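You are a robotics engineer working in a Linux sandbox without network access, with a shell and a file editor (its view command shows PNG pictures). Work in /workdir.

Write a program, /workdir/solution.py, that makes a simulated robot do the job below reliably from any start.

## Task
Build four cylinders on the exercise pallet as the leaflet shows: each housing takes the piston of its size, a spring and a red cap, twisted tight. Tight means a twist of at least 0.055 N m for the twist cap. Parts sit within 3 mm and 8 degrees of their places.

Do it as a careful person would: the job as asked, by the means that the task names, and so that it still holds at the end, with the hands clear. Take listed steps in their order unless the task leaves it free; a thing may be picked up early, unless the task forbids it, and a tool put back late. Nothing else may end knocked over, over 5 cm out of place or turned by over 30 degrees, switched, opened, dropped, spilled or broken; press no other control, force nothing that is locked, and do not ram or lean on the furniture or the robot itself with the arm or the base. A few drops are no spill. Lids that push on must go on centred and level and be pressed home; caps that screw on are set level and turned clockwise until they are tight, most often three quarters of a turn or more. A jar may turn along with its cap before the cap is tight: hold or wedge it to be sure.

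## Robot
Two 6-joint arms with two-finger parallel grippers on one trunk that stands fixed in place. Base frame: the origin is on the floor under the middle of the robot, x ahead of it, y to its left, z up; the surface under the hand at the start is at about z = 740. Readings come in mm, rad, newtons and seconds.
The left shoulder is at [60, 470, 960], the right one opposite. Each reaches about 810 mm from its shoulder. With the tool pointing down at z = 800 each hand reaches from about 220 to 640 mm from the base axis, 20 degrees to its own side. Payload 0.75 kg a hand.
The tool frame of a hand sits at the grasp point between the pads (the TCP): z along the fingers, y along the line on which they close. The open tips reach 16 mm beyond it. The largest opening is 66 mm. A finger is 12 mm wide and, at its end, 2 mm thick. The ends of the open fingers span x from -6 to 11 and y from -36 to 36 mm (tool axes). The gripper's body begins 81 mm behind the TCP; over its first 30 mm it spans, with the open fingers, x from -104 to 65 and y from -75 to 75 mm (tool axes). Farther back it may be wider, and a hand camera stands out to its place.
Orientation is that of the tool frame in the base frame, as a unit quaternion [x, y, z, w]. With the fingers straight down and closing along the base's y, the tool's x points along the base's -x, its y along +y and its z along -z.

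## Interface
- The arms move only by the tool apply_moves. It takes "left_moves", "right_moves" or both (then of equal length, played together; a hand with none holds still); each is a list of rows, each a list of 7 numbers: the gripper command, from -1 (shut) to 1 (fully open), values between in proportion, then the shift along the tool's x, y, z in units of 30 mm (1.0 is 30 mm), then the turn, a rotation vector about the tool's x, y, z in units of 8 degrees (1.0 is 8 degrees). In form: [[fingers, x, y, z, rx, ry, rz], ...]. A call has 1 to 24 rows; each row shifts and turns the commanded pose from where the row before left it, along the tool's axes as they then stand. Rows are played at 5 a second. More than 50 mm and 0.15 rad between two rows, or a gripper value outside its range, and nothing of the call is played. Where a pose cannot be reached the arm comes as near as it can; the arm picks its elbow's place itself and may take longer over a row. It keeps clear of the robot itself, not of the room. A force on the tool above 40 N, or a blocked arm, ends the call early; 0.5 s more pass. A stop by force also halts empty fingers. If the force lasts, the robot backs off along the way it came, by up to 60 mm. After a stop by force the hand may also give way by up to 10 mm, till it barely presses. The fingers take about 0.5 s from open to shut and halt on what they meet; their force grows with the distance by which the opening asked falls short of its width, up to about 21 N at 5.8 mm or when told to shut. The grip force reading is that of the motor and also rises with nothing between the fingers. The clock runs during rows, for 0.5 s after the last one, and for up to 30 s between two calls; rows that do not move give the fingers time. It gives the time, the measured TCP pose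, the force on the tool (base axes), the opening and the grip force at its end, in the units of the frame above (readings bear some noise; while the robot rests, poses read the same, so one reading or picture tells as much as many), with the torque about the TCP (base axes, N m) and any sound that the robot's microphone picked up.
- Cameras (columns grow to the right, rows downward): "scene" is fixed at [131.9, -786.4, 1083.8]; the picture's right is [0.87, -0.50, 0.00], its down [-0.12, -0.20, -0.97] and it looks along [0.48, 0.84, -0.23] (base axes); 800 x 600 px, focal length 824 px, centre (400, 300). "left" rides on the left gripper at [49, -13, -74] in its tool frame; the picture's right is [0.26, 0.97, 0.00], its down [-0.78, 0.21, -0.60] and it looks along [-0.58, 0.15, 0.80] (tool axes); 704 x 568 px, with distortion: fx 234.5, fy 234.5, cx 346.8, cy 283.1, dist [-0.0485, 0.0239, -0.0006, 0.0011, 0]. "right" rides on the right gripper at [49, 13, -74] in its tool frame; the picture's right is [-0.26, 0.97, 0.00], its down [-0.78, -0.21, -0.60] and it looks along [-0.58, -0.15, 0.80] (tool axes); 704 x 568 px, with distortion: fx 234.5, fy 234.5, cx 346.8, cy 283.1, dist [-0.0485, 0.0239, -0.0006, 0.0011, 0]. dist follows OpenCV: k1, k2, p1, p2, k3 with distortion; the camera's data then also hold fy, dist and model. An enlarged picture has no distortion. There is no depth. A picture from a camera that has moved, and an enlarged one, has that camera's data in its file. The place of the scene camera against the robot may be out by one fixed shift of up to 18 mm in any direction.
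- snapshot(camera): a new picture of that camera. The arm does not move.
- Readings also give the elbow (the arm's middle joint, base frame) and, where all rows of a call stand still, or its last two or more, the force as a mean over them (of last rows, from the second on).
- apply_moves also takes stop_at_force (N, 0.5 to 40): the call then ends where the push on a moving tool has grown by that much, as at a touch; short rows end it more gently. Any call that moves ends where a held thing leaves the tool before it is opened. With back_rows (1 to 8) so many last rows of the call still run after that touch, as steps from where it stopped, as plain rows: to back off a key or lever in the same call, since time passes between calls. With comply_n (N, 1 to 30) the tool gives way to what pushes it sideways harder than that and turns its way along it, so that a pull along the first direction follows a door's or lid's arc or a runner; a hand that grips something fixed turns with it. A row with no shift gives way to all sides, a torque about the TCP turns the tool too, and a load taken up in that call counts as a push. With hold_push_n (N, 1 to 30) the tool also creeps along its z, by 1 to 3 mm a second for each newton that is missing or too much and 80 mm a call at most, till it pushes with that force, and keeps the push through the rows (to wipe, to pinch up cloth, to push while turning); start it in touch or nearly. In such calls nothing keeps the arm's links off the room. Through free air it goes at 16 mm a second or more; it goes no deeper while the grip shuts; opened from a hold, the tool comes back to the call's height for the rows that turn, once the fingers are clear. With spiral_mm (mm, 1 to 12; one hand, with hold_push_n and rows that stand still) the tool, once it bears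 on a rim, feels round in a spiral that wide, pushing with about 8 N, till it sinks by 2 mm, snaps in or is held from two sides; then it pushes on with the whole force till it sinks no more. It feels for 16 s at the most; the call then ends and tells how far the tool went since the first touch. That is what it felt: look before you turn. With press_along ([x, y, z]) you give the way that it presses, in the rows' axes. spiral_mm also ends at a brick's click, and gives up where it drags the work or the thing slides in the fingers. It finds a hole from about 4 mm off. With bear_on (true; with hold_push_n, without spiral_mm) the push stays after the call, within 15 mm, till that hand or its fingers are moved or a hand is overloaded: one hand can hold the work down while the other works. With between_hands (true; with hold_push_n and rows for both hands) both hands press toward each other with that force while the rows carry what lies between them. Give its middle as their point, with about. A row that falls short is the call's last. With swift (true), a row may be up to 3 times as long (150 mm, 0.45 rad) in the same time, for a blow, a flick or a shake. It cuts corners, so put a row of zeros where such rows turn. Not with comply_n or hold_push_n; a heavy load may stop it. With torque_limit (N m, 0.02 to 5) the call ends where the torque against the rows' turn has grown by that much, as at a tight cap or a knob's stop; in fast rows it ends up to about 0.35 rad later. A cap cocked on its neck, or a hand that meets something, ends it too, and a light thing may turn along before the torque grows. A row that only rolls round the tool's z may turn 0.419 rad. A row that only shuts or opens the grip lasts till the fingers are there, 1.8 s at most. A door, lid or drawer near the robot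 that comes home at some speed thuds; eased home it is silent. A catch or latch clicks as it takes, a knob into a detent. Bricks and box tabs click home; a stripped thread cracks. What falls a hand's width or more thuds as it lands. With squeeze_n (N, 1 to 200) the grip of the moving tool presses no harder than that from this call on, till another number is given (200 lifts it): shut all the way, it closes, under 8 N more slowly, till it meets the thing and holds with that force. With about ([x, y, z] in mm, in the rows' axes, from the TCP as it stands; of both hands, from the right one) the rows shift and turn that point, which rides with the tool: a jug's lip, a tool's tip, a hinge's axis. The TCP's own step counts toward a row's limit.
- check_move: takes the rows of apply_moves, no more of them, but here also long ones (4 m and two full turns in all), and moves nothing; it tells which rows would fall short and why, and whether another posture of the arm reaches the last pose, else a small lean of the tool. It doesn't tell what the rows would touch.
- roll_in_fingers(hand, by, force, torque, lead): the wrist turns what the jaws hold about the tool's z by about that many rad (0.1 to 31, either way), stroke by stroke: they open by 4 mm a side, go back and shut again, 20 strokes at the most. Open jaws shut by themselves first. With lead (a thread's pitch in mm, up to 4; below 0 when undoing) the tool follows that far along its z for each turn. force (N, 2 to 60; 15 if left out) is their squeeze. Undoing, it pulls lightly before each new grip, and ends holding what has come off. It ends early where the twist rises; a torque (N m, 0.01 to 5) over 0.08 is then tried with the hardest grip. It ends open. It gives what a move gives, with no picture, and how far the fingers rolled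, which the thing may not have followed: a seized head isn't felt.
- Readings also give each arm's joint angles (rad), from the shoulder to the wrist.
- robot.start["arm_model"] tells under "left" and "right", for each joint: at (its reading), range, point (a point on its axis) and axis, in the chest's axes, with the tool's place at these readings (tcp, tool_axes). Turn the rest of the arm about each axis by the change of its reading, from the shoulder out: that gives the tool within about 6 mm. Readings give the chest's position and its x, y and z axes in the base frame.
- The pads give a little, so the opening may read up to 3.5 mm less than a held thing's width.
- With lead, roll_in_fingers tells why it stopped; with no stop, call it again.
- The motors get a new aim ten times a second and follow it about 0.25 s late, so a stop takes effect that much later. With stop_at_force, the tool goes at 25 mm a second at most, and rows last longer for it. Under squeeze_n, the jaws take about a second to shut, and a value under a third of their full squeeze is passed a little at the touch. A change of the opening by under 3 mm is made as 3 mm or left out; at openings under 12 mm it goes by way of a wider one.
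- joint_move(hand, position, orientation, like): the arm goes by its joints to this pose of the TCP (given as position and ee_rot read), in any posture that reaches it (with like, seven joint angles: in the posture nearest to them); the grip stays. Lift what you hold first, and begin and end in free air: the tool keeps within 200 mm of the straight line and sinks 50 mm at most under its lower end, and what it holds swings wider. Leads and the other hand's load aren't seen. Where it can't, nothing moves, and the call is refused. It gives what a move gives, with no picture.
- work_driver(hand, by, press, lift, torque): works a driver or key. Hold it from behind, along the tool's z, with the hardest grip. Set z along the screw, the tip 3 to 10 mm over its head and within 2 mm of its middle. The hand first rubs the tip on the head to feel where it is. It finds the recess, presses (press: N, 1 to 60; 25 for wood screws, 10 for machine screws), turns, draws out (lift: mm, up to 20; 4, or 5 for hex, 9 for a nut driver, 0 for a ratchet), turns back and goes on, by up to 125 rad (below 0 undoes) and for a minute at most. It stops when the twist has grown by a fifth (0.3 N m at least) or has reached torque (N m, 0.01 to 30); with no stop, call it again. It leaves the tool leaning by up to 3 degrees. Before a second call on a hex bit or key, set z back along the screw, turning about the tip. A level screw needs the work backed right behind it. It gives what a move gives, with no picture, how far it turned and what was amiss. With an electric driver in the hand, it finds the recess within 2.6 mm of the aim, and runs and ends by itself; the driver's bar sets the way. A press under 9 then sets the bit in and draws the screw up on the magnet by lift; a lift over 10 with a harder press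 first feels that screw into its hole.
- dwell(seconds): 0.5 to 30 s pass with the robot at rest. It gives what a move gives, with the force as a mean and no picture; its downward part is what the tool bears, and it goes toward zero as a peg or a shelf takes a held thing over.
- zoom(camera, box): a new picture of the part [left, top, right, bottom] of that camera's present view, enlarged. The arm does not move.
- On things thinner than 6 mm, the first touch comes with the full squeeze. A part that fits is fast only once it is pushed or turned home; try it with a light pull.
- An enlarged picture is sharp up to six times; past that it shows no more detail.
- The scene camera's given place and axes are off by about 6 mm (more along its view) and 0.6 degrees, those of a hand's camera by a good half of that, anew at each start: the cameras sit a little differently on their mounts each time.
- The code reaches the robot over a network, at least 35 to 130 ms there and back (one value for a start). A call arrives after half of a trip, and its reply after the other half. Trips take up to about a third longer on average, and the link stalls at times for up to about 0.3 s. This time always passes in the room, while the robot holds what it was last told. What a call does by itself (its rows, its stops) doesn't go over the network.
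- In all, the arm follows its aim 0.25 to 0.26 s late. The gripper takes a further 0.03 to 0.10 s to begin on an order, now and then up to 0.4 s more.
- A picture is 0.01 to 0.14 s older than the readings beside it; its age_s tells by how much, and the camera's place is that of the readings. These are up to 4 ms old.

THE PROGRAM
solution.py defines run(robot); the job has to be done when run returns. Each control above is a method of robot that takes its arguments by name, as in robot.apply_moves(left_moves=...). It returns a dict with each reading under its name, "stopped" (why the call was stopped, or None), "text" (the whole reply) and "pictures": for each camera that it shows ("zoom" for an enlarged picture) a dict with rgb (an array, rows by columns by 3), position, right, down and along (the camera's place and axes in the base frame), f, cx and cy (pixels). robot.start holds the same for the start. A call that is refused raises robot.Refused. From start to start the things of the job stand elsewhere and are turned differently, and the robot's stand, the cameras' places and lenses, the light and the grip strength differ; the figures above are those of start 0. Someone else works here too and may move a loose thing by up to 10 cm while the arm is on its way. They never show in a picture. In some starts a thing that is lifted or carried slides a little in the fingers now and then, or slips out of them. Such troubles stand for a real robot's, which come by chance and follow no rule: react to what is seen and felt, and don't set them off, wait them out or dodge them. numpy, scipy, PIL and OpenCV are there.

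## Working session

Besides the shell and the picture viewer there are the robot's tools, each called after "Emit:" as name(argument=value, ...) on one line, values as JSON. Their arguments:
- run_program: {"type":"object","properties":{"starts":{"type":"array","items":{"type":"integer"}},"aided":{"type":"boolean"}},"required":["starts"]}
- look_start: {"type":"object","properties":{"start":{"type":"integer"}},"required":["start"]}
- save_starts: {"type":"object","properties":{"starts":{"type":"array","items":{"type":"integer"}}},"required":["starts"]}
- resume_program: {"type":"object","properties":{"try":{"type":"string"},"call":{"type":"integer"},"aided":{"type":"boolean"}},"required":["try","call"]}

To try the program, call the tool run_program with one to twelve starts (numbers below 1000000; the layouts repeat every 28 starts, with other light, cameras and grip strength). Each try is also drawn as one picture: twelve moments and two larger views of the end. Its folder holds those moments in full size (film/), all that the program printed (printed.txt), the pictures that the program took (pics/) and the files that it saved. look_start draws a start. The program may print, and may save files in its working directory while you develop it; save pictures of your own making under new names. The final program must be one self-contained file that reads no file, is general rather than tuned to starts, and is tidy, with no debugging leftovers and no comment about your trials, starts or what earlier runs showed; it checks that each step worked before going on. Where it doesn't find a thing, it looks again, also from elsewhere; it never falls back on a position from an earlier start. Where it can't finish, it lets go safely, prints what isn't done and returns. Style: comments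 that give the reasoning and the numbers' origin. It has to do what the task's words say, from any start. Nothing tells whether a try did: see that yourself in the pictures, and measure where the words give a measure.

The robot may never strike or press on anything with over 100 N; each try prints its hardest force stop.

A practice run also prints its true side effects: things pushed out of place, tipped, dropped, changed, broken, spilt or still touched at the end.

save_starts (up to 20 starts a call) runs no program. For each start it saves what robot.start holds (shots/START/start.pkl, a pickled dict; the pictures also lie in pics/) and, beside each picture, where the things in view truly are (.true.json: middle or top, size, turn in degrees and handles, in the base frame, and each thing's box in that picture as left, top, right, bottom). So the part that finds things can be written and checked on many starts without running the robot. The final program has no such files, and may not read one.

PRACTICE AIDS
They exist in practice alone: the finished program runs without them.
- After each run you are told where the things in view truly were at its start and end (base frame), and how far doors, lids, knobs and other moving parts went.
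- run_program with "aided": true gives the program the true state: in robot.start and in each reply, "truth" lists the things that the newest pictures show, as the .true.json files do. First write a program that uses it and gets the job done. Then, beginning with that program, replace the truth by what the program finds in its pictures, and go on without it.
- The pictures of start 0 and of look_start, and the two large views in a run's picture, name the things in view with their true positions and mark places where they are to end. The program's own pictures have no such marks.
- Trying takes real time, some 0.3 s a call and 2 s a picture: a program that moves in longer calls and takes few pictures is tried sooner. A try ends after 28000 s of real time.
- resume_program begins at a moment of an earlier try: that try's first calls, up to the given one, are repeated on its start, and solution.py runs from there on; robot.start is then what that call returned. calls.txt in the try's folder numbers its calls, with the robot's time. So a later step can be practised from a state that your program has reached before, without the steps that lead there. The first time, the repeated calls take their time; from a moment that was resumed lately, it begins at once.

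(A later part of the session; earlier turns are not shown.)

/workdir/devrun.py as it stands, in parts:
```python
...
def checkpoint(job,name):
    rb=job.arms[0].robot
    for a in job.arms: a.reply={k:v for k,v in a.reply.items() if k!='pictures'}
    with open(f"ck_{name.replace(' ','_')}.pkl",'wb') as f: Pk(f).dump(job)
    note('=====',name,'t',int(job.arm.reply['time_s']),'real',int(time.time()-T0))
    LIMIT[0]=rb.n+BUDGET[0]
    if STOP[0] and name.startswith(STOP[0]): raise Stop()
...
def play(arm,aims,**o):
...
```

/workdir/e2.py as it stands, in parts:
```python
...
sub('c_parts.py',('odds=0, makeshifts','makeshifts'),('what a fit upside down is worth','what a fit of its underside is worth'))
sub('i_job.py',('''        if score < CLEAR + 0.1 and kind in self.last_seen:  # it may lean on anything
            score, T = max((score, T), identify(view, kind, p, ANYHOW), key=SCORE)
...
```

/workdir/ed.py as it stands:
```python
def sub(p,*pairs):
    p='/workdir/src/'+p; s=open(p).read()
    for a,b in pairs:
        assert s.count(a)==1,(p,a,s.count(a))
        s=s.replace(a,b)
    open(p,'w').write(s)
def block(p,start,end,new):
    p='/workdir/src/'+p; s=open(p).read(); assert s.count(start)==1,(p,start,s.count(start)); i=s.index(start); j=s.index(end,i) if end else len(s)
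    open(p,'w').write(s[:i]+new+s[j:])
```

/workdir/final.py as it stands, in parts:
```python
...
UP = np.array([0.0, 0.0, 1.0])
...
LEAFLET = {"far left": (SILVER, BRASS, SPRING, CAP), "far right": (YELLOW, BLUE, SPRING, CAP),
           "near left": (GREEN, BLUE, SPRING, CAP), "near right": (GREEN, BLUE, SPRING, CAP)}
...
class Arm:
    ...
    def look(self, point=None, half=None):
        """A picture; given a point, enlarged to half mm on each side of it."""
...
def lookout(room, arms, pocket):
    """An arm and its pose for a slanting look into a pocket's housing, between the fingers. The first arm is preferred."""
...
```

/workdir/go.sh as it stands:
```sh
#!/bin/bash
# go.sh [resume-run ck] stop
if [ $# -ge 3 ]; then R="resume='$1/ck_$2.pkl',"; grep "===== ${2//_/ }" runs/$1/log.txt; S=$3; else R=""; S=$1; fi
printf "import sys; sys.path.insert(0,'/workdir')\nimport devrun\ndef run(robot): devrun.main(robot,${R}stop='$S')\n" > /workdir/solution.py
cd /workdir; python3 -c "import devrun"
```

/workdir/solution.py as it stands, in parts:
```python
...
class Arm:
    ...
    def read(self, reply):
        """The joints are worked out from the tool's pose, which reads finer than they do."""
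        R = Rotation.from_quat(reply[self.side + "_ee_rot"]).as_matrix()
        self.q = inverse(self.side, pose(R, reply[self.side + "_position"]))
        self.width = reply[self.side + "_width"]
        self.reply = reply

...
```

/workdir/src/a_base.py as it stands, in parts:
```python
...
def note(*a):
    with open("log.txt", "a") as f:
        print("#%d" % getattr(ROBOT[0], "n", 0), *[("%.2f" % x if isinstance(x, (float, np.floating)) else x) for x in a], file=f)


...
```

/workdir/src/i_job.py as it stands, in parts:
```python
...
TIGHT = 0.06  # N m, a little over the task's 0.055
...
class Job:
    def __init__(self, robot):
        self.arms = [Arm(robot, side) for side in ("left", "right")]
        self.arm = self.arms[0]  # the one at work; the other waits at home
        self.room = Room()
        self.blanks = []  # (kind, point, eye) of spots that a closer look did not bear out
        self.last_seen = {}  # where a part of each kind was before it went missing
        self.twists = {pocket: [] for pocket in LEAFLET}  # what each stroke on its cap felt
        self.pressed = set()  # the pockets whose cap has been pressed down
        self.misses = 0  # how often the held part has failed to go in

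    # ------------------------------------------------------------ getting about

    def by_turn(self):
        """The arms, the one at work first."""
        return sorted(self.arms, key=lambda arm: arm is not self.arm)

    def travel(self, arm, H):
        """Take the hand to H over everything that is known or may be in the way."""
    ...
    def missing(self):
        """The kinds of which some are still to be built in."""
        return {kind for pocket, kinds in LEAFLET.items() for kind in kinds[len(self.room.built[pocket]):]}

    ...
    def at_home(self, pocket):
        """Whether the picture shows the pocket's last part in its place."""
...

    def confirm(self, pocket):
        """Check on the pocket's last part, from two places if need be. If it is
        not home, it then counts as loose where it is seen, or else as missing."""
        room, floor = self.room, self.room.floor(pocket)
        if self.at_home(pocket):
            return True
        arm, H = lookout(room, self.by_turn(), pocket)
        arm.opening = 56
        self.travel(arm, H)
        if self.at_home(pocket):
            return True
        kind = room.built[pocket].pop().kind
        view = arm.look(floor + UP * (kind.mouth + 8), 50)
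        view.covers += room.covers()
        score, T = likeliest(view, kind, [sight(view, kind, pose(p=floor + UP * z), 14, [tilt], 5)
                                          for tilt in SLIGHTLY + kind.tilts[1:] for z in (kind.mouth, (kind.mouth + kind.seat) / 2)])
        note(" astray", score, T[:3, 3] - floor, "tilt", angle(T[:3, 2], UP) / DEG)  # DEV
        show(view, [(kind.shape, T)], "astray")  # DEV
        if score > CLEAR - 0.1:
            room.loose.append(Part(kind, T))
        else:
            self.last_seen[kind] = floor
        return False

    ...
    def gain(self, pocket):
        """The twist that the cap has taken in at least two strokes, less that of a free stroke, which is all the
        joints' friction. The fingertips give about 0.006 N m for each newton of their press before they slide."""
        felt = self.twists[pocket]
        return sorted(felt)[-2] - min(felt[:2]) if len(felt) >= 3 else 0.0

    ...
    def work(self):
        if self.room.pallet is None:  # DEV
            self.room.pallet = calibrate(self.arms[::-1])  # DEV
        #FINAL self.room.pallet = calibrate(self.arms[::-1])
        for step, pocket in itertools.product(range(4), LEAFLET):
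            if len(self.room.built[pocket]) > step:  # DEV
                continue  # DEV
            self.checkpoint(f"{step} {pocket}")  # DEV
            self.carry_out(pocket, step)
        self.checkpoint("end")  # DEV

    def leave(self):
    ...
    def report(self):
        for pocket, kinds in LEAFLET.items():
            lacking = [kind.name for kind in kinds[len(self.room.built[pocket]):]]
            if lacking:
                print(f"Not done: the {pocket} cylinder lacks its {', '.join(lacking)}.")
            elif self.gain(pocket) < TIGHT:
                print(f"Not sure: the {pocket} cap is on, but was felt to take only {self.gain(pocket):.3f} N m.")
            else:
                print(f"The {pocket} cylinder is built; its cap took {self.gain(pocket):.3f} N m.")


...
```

View /workdir/runs/080_start443/film.png

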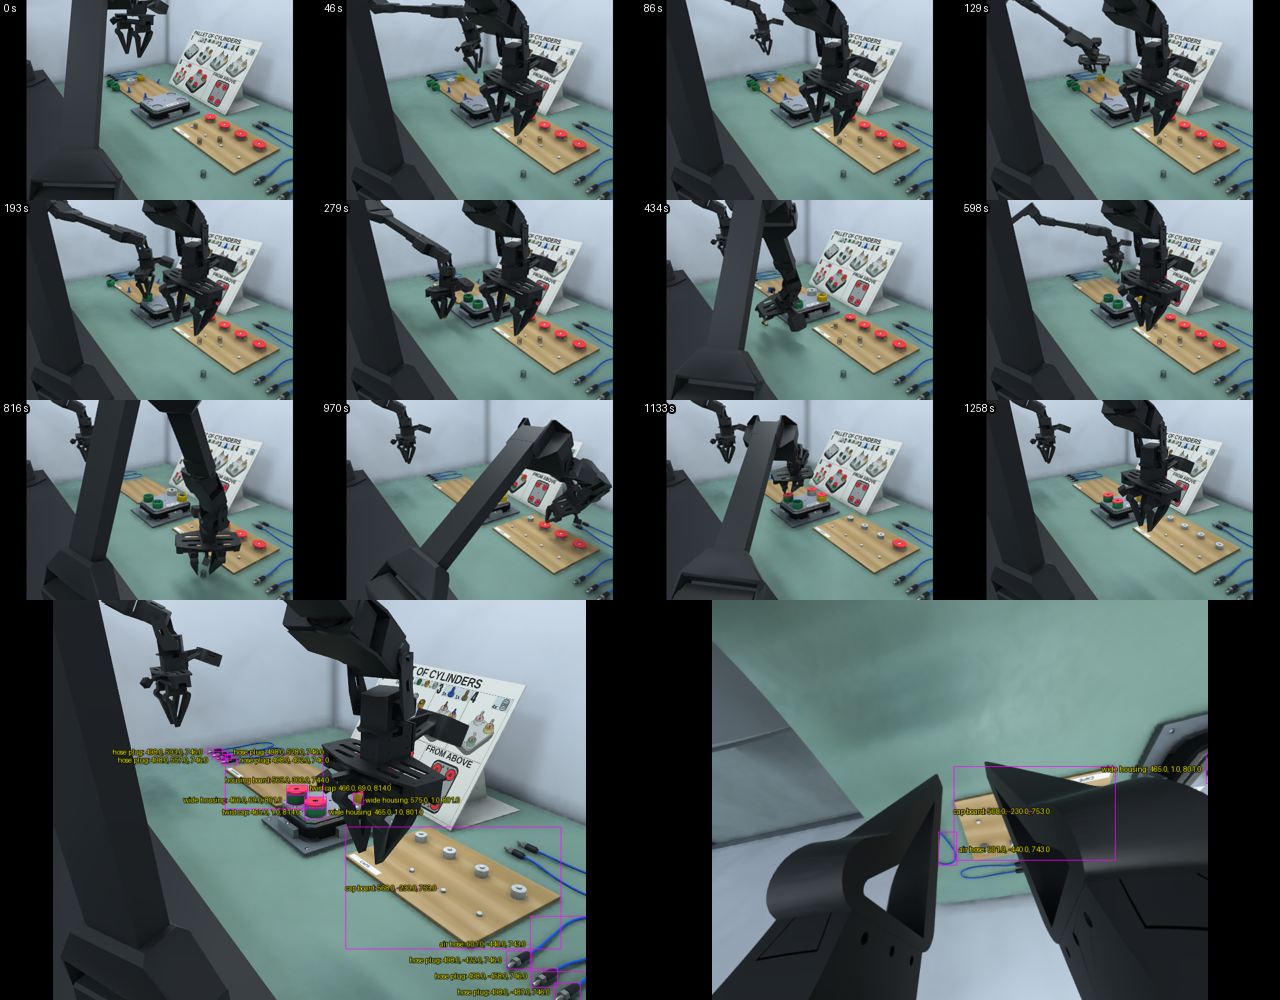

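```bash
cd /workdir && cat ends.py; cat tw.py | head -30; ls runs/080_start443 runs/080_start443/film; tail -5 runs/080_start443/calls.txt | cut -c1-200
```

```text
import cv2,glob,sys,numpy as np
ims=[]
for d in sorted(glob.glob('runs/%s_*'%sys.argv[1])):
    f=sorted(glob.glob(d+'/film/*.png'))[-1]; im=cv2.imread(f); im=cv2.resize(im,(532,399),interpolation=cv2.INTER_AREA)
    cv2.putText(im,d[-3:],(5,20),0,.7,(255,255,255),2); ims.append(im)
while len(ims)%3: ims.append(0*ims[0])
cv2.imwrite('v/m.png',np.vstack([np.hstack(ims[i:i+3]) for i in range(0,len(ims),3)]))
import sys,glob,re
for d in sorted(glob.glob(f'runs/{sys.argv[1]}_*')):
    if len(sys.argv)>2 and d[-3:] not in sys.argv[2:]: continue
    row=[];last=None;pend=None
    for l in open(d+'/log.txt'):
        m=re.search(r'yaw (-?\d+) REL (\d+)',l)
        if m:
            y,r=map(int,m.groups())
            if pend and last: row.append('%s(h%d c%d)'%(pend,(last[0]-y+180)%360-180,(last[1]-r+180)%360-180)); pend=None
            last=(y,r)
        m=re.search(r'twist (\w)\w+ lean (\d+).* rows (\d+) daz (-?[\d.]+) F \[(.*?)\] \[(.*)\]',l)
        if m:
            if pend: row.append(pend)
            if not row: row.append(f'{d[-3:]} {m[1]}{m[2]} r{m[3]}')
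            pend='%.0f/%.0f'%(float(m[6].split()[-1]),float(m[4]))
        if '=====' in l and (row or pend):
            print(*row,pend or ''); row=[]; pend=None; last=None
runs/080_start443:
calls.txt
film
film.png
pics
printed.txt
solution.py

runs/080_start443/film:
00_0s.png
01_46s.png
02_86s.png
03_129s.png
04_193s.png
05_279s.png
06_434s.png
07_598s.png
08_816s.png
09_970s.png
10_1133s.png
11_1258s.png
762 1250.5 s apply_moves
763 1251.5 s apply_moves
764 1253.8 s apply_moves
765 1253.8 s zoom
766 1257.5 s apply_moves
```

```bash
cd /workdir && cat > e81.py <<'E'
from devrun import *
_twist=Arm.twist
def twist(arm,p):
    v=[_twist(arm,p)]; F=[arm.reply[arm.side+'_force'][2]]
    for n in (1,1,1,4,4):
        arm.play([arm.aim]*n); v.append(_twist(arm,p)); F.append(arm.reply[arm.side+'_force'][2])
    for _ in range(2):
        arm.read(arm.robot.dwell(seconds=1)); v.append(_twist(arm,p))
    note('   READS',np.array(v)*100,np.array(F)); TXT.append(arm.reply['text'])
    if len(TXT)==1: note(TXT[0][:900])
    return v[0]
TXT=[]
Arm.twist=twist
BUDGET[0]=400
E
./go.sh 079_start413 3_near_left zzz; sed -i 's/import devrun/import devrun,e81/' solution.py; cat solution.py
```

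```text
#560 ===== 3 near left t 837 real 1181
import sys; sys.path.insert(0,'/workdir')
import devrun,e81
def run(robot): devrun.main(robot,resume='079_start413/ck_3_near_left.pkl',stop='zzz')
```

Emit:
resume_program(try="079_start413", call=560)

```text
start 413: the program ran to its end; ended at 1043 s after 141 calls; force stops 0; side effects: none; picture: runs/081_start413/film.png
truly, at the start (base frame, mm): narrow housing middle [647.0, 351.0, 760.0], turned 176.0 degrees; narrow piston middle [477.0, 212.0, 760.0], turned 134.0 degrees; piston spring middle [561.0, -116.0, 756.0], turned -121.0 degrees; wide housing middle [473.0, 418.0, 760.0], turned -101.0 degrees; wide piston middle [592.0, 427.0, 760.0], turned -7.0 degrees; piston spring middle [685.0, -167.0, 747.0], turned -92.0 degrees; wide housing middle [650.0, 427.0, 760.0], turned 28.0 degrees; wide piston middle [489.0, 280.0, 760.0], turned 44.0 degrees; piston spring middle [525.0, -265.0, 756.0], turned -90.0 degrees; wide housing middle [669.0, 148.0, 757.0], turned 166.0 degrees; wide piston middle [548.0, 230.0, 760.0], turned -64.0 degrees; piston spring middle [413.0, -303.0, 748.0], turned 71.0 degrees; twist cap middle [610.0, -126.0, 762.0], turned -90.0 degrees; twist cap middle [610.0, -195.0, 762.0], turned -65.0 degrees; twist cap middle [610.0, -265.0, 762.0], turned -40.0 degrees; twist cap middle [610.0, -334.0, 762.0], turned -15.0 degrees
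truly, at the end (base frame, mm): narrow housing middle [576.0, 68.0, 801.0], turned 148.0 degrees; narrow piston middle [576.0, 68.0, 804.0], turned 96.0 degrees; wide housing middle [576.0, 0.0, 801.0], turned -14.0 degrees; wide piston middle [465.0, 1.0, 804.0], turned -71.0 degrees; wide housing middle [465.0, 2.0, 801.0], turned -30.0 degrees; wide piston middle [465.0, 69.0, 804.0], turned 5.0 degrees; wide housing middle [465.0, 69.0, 801.0], turned 167.0 degrees; wide piston middle [576.0, 0.0, 804.0], turned -157.0 degrees; twist cap middle [576.0, 68.0, 814.0], turned -135.0 degrees; twist cap middle [576.0, 0.0, 814.0], turned -132.0 degrees; twist cap middle [465.0, 69.0, 814.0], turned -77.0 degrees; twist cap middle [465.0, 2.0, 814.0], turned -34.0 degrees; hose plug middle [498.0, -422.0, 746.0], turned -90.0 degrees; hose plug middle [498.0, 492.0, 746.0], turned 90.0 degrees; housing board middle [565.0, 300.0, 744.0], turned -90.0 degrees; cap board middle [569.0, -229.0, 753.0], turned -90.0 degrees
The far left cylinder is built; its cap took 0.077 N m.
The far right cylinder is built; its cap took 0.099 N m.
The near left cylinder is built; its cap took 0.077 N m.
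The near right cylinder is built; its cap took 0.104 N m.
DONE
calls 701 real 1036
```

```bash
cd /workdir && d=$(ls -d runs/081*); grep -A14 -m1 READS $d/log.txt | cut -c1-200; grep "READS\|GAIN" $d/log.txt | cut -c1-140
```

```text
#595    READS [4.7 3.8 0.4 2.4 1.4 0.9 0.2 0.5] [23.9 23.1 23.  23.7 23.5 22.3]
#595 time_s: 888.4
left_position: [328.1, 324.3, 921.4]
left_ee_rot: [-0.026, 0.999, -0.03, 0.004]
left_force: [0.5, -0.5, -0.3]
left_mean force: [-0.1, -0.22, -0.03]
left_ft_torque: [-0.02, 0.03, 0.0]
left_width: 28.5
left_gripper_force: 0.0
left_joint angles: [0.466, -0.084, 0.0, 2.154, 0.058, 1.038, 0.489]
left_elbow: [90.0, 455.0, 1263.9]
right_position: [461.7, 65.9, 836.2]
right_ee_rot: [-0.473, 0.828, 0.147, 0.262]
right_force: [3.3, 2.7, 21.7]
right_mean force: [2.53, 3.16, 22.82]
#595    READS [4.7 3.8 0.4 2.4 1.4 0.9 0.2 0.5] [23.9 23.1 23.  23.7 23.5 22.3]
#611    READS [13.5  5.6  6.5  4.4  4.5 -0.3  1.  -0.4] [22.9 21.8 23.4 24.4 23.5 23.2]
#626    READS [12.5  4.3  2.3  6.8  3.4  4.1  4.4 -0.3] [22.9 22.8 22.2 22.5 21.6 21.5]
#628  GAIN 7.74 3
#666    READS [-1.7 -1.9 -1.8  0.1 -0.9  0.2  1.1  1.1] [22.  20.5 19.8 19.7 20.2 20.3]
#682    READS [13.7  0.3  0.3 -0.9 -0.1  1.  -1.1  3.6] [22.8 21.8 22.6 22.3 21.8 23.2]
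#697    READS [ 8.7  0.8  2.  -2.6 -3.9 -1.2  1.1 -5.7] [22.2 22.7 22.3 22.9 21.9 22.4]
#699  GAIN 10.42 3
```

```bash
cd /workdir && cp sol_080.py solution.py && python3 - <<'E'
import cv2,glob,numpy as np
ims=[]
for d in sorted(glob.glob('runs/080_*')):
    z=sorted(glob.glob(d+'/pics/*_right.png'),key=lambda f:int(f.split('/')[-1].split('_')[0]))
    zz=sorted(glob.glob(d+'/pics/*_zoom.png'),key=lambda f:int(f.split('/')[-1].split('_')[0]))
    f=sorted(glob.glob(d+'/film/*.png'))[-2:]
    row=[cv2.resize(cv2.imread(x)[215:415,260:520],(208,160)) for x in f]
    cv2.putText(row[0],d[-3:],(3,15),0,.5,(255,255,255),2); ims.append(np.hstack(row))
cv2.imwrite('v/m.png',np.vstack([np.hstack(ims[i:i+3]) for i in range(0,12,3)]))
E
```

```text
(no output)
```

View /workdir/v/m.png

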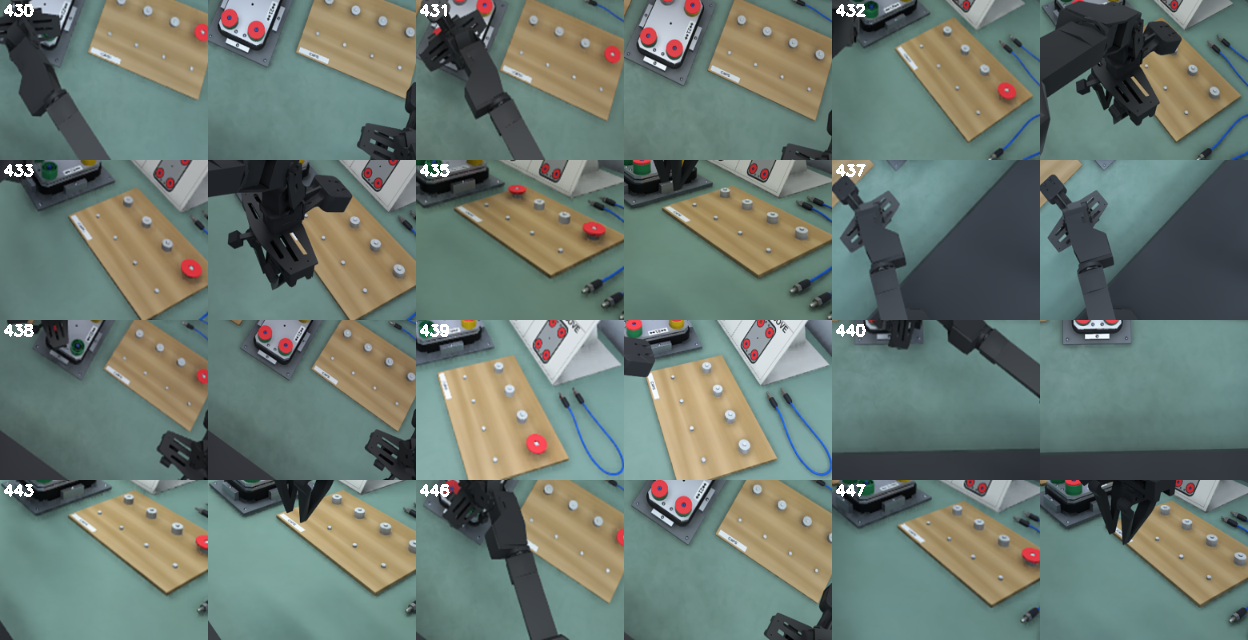

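```bash
cd /workdir && python3 - <<'E'
from ed import *
sub('i_job.py',
('''    def confirm(self, pocket):
        """Check on the pocket's last part, from two places if need be. If it is
        not home, it then counts as loose where it is seen, or else as missing."""
        room, floor = self.room, self.room.floor(pocket)
        if self.at_home(pocket):
            return True
        arm, H = lookout(room, self.by_turn(), pocket)
        arm.opening = 56
        self.travel(arm, H)
        if self.at_home(pocket):
            return True
        kind = room.built[pocket].pop().kind
        view = arm.look(floor + UP * (kind.mouth + 8), 50)
''','''    def inspect(self, pocket):
        """The same, from where there is a good view of it."""
        arm, H = lookout(self.room, self.by_turn(), pocket)
        arm.opening = 56
        self.travel(arm, H)
        return self.at_home(pocket)

    def confirm(self, pocket):
        """Check on the pocket's last part, from two places if need be. If it is
        not home, it then counts as loose where it is seen, or else as missing."""
        if self.at_home(pocket) or self.inspect(pocket):
            return True
        room, floor = self.room, self.room.floor(pocket)
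        kind = room.built[pocket].pop().kind
        view = self.arm.look(floor + UP * (kind.mouth + 8), 50)
'''),
('''        self.checkpoint("end")  # DEV
''','''        self.checkpoint("last look")  # DEV
        # Work on one cylinder might have disturbed another. Last first, as the arm at work is there.
        self.disturbed = [pocket for pocket in reversed(LEAFLET) if not self.inspect(pocket)]
        self.checkpoint("end")  # DEV
'''),
('''        self.misses = 0  # how often the held part has failed to go in
''','''        self.misses = 0  # how often the held part has failed to go in
        self.disturbed = []  # the pockets whose cylinder did not look right at the end
'''),
('''            elif self.gain(pocket) < TIGHT:
''','''            elif pocket in self.disturbed:
                print(f"Not sure: the {pocket} cylinder was built, but did not look seated at the end.")
            elif self.gain(pocket) < TIGHT:
'''))
E
./go.sh zzz; python3 -c "print([(s,s%28) for s in range(448,460)])"
```

```text
[(448, 0), (449, 1), (450, 2), (451, 3), (452, 4), (453, 5), (454, 6), (455, 7), (456, 8), (457, 9), (458, 10), (459, 11)]
```

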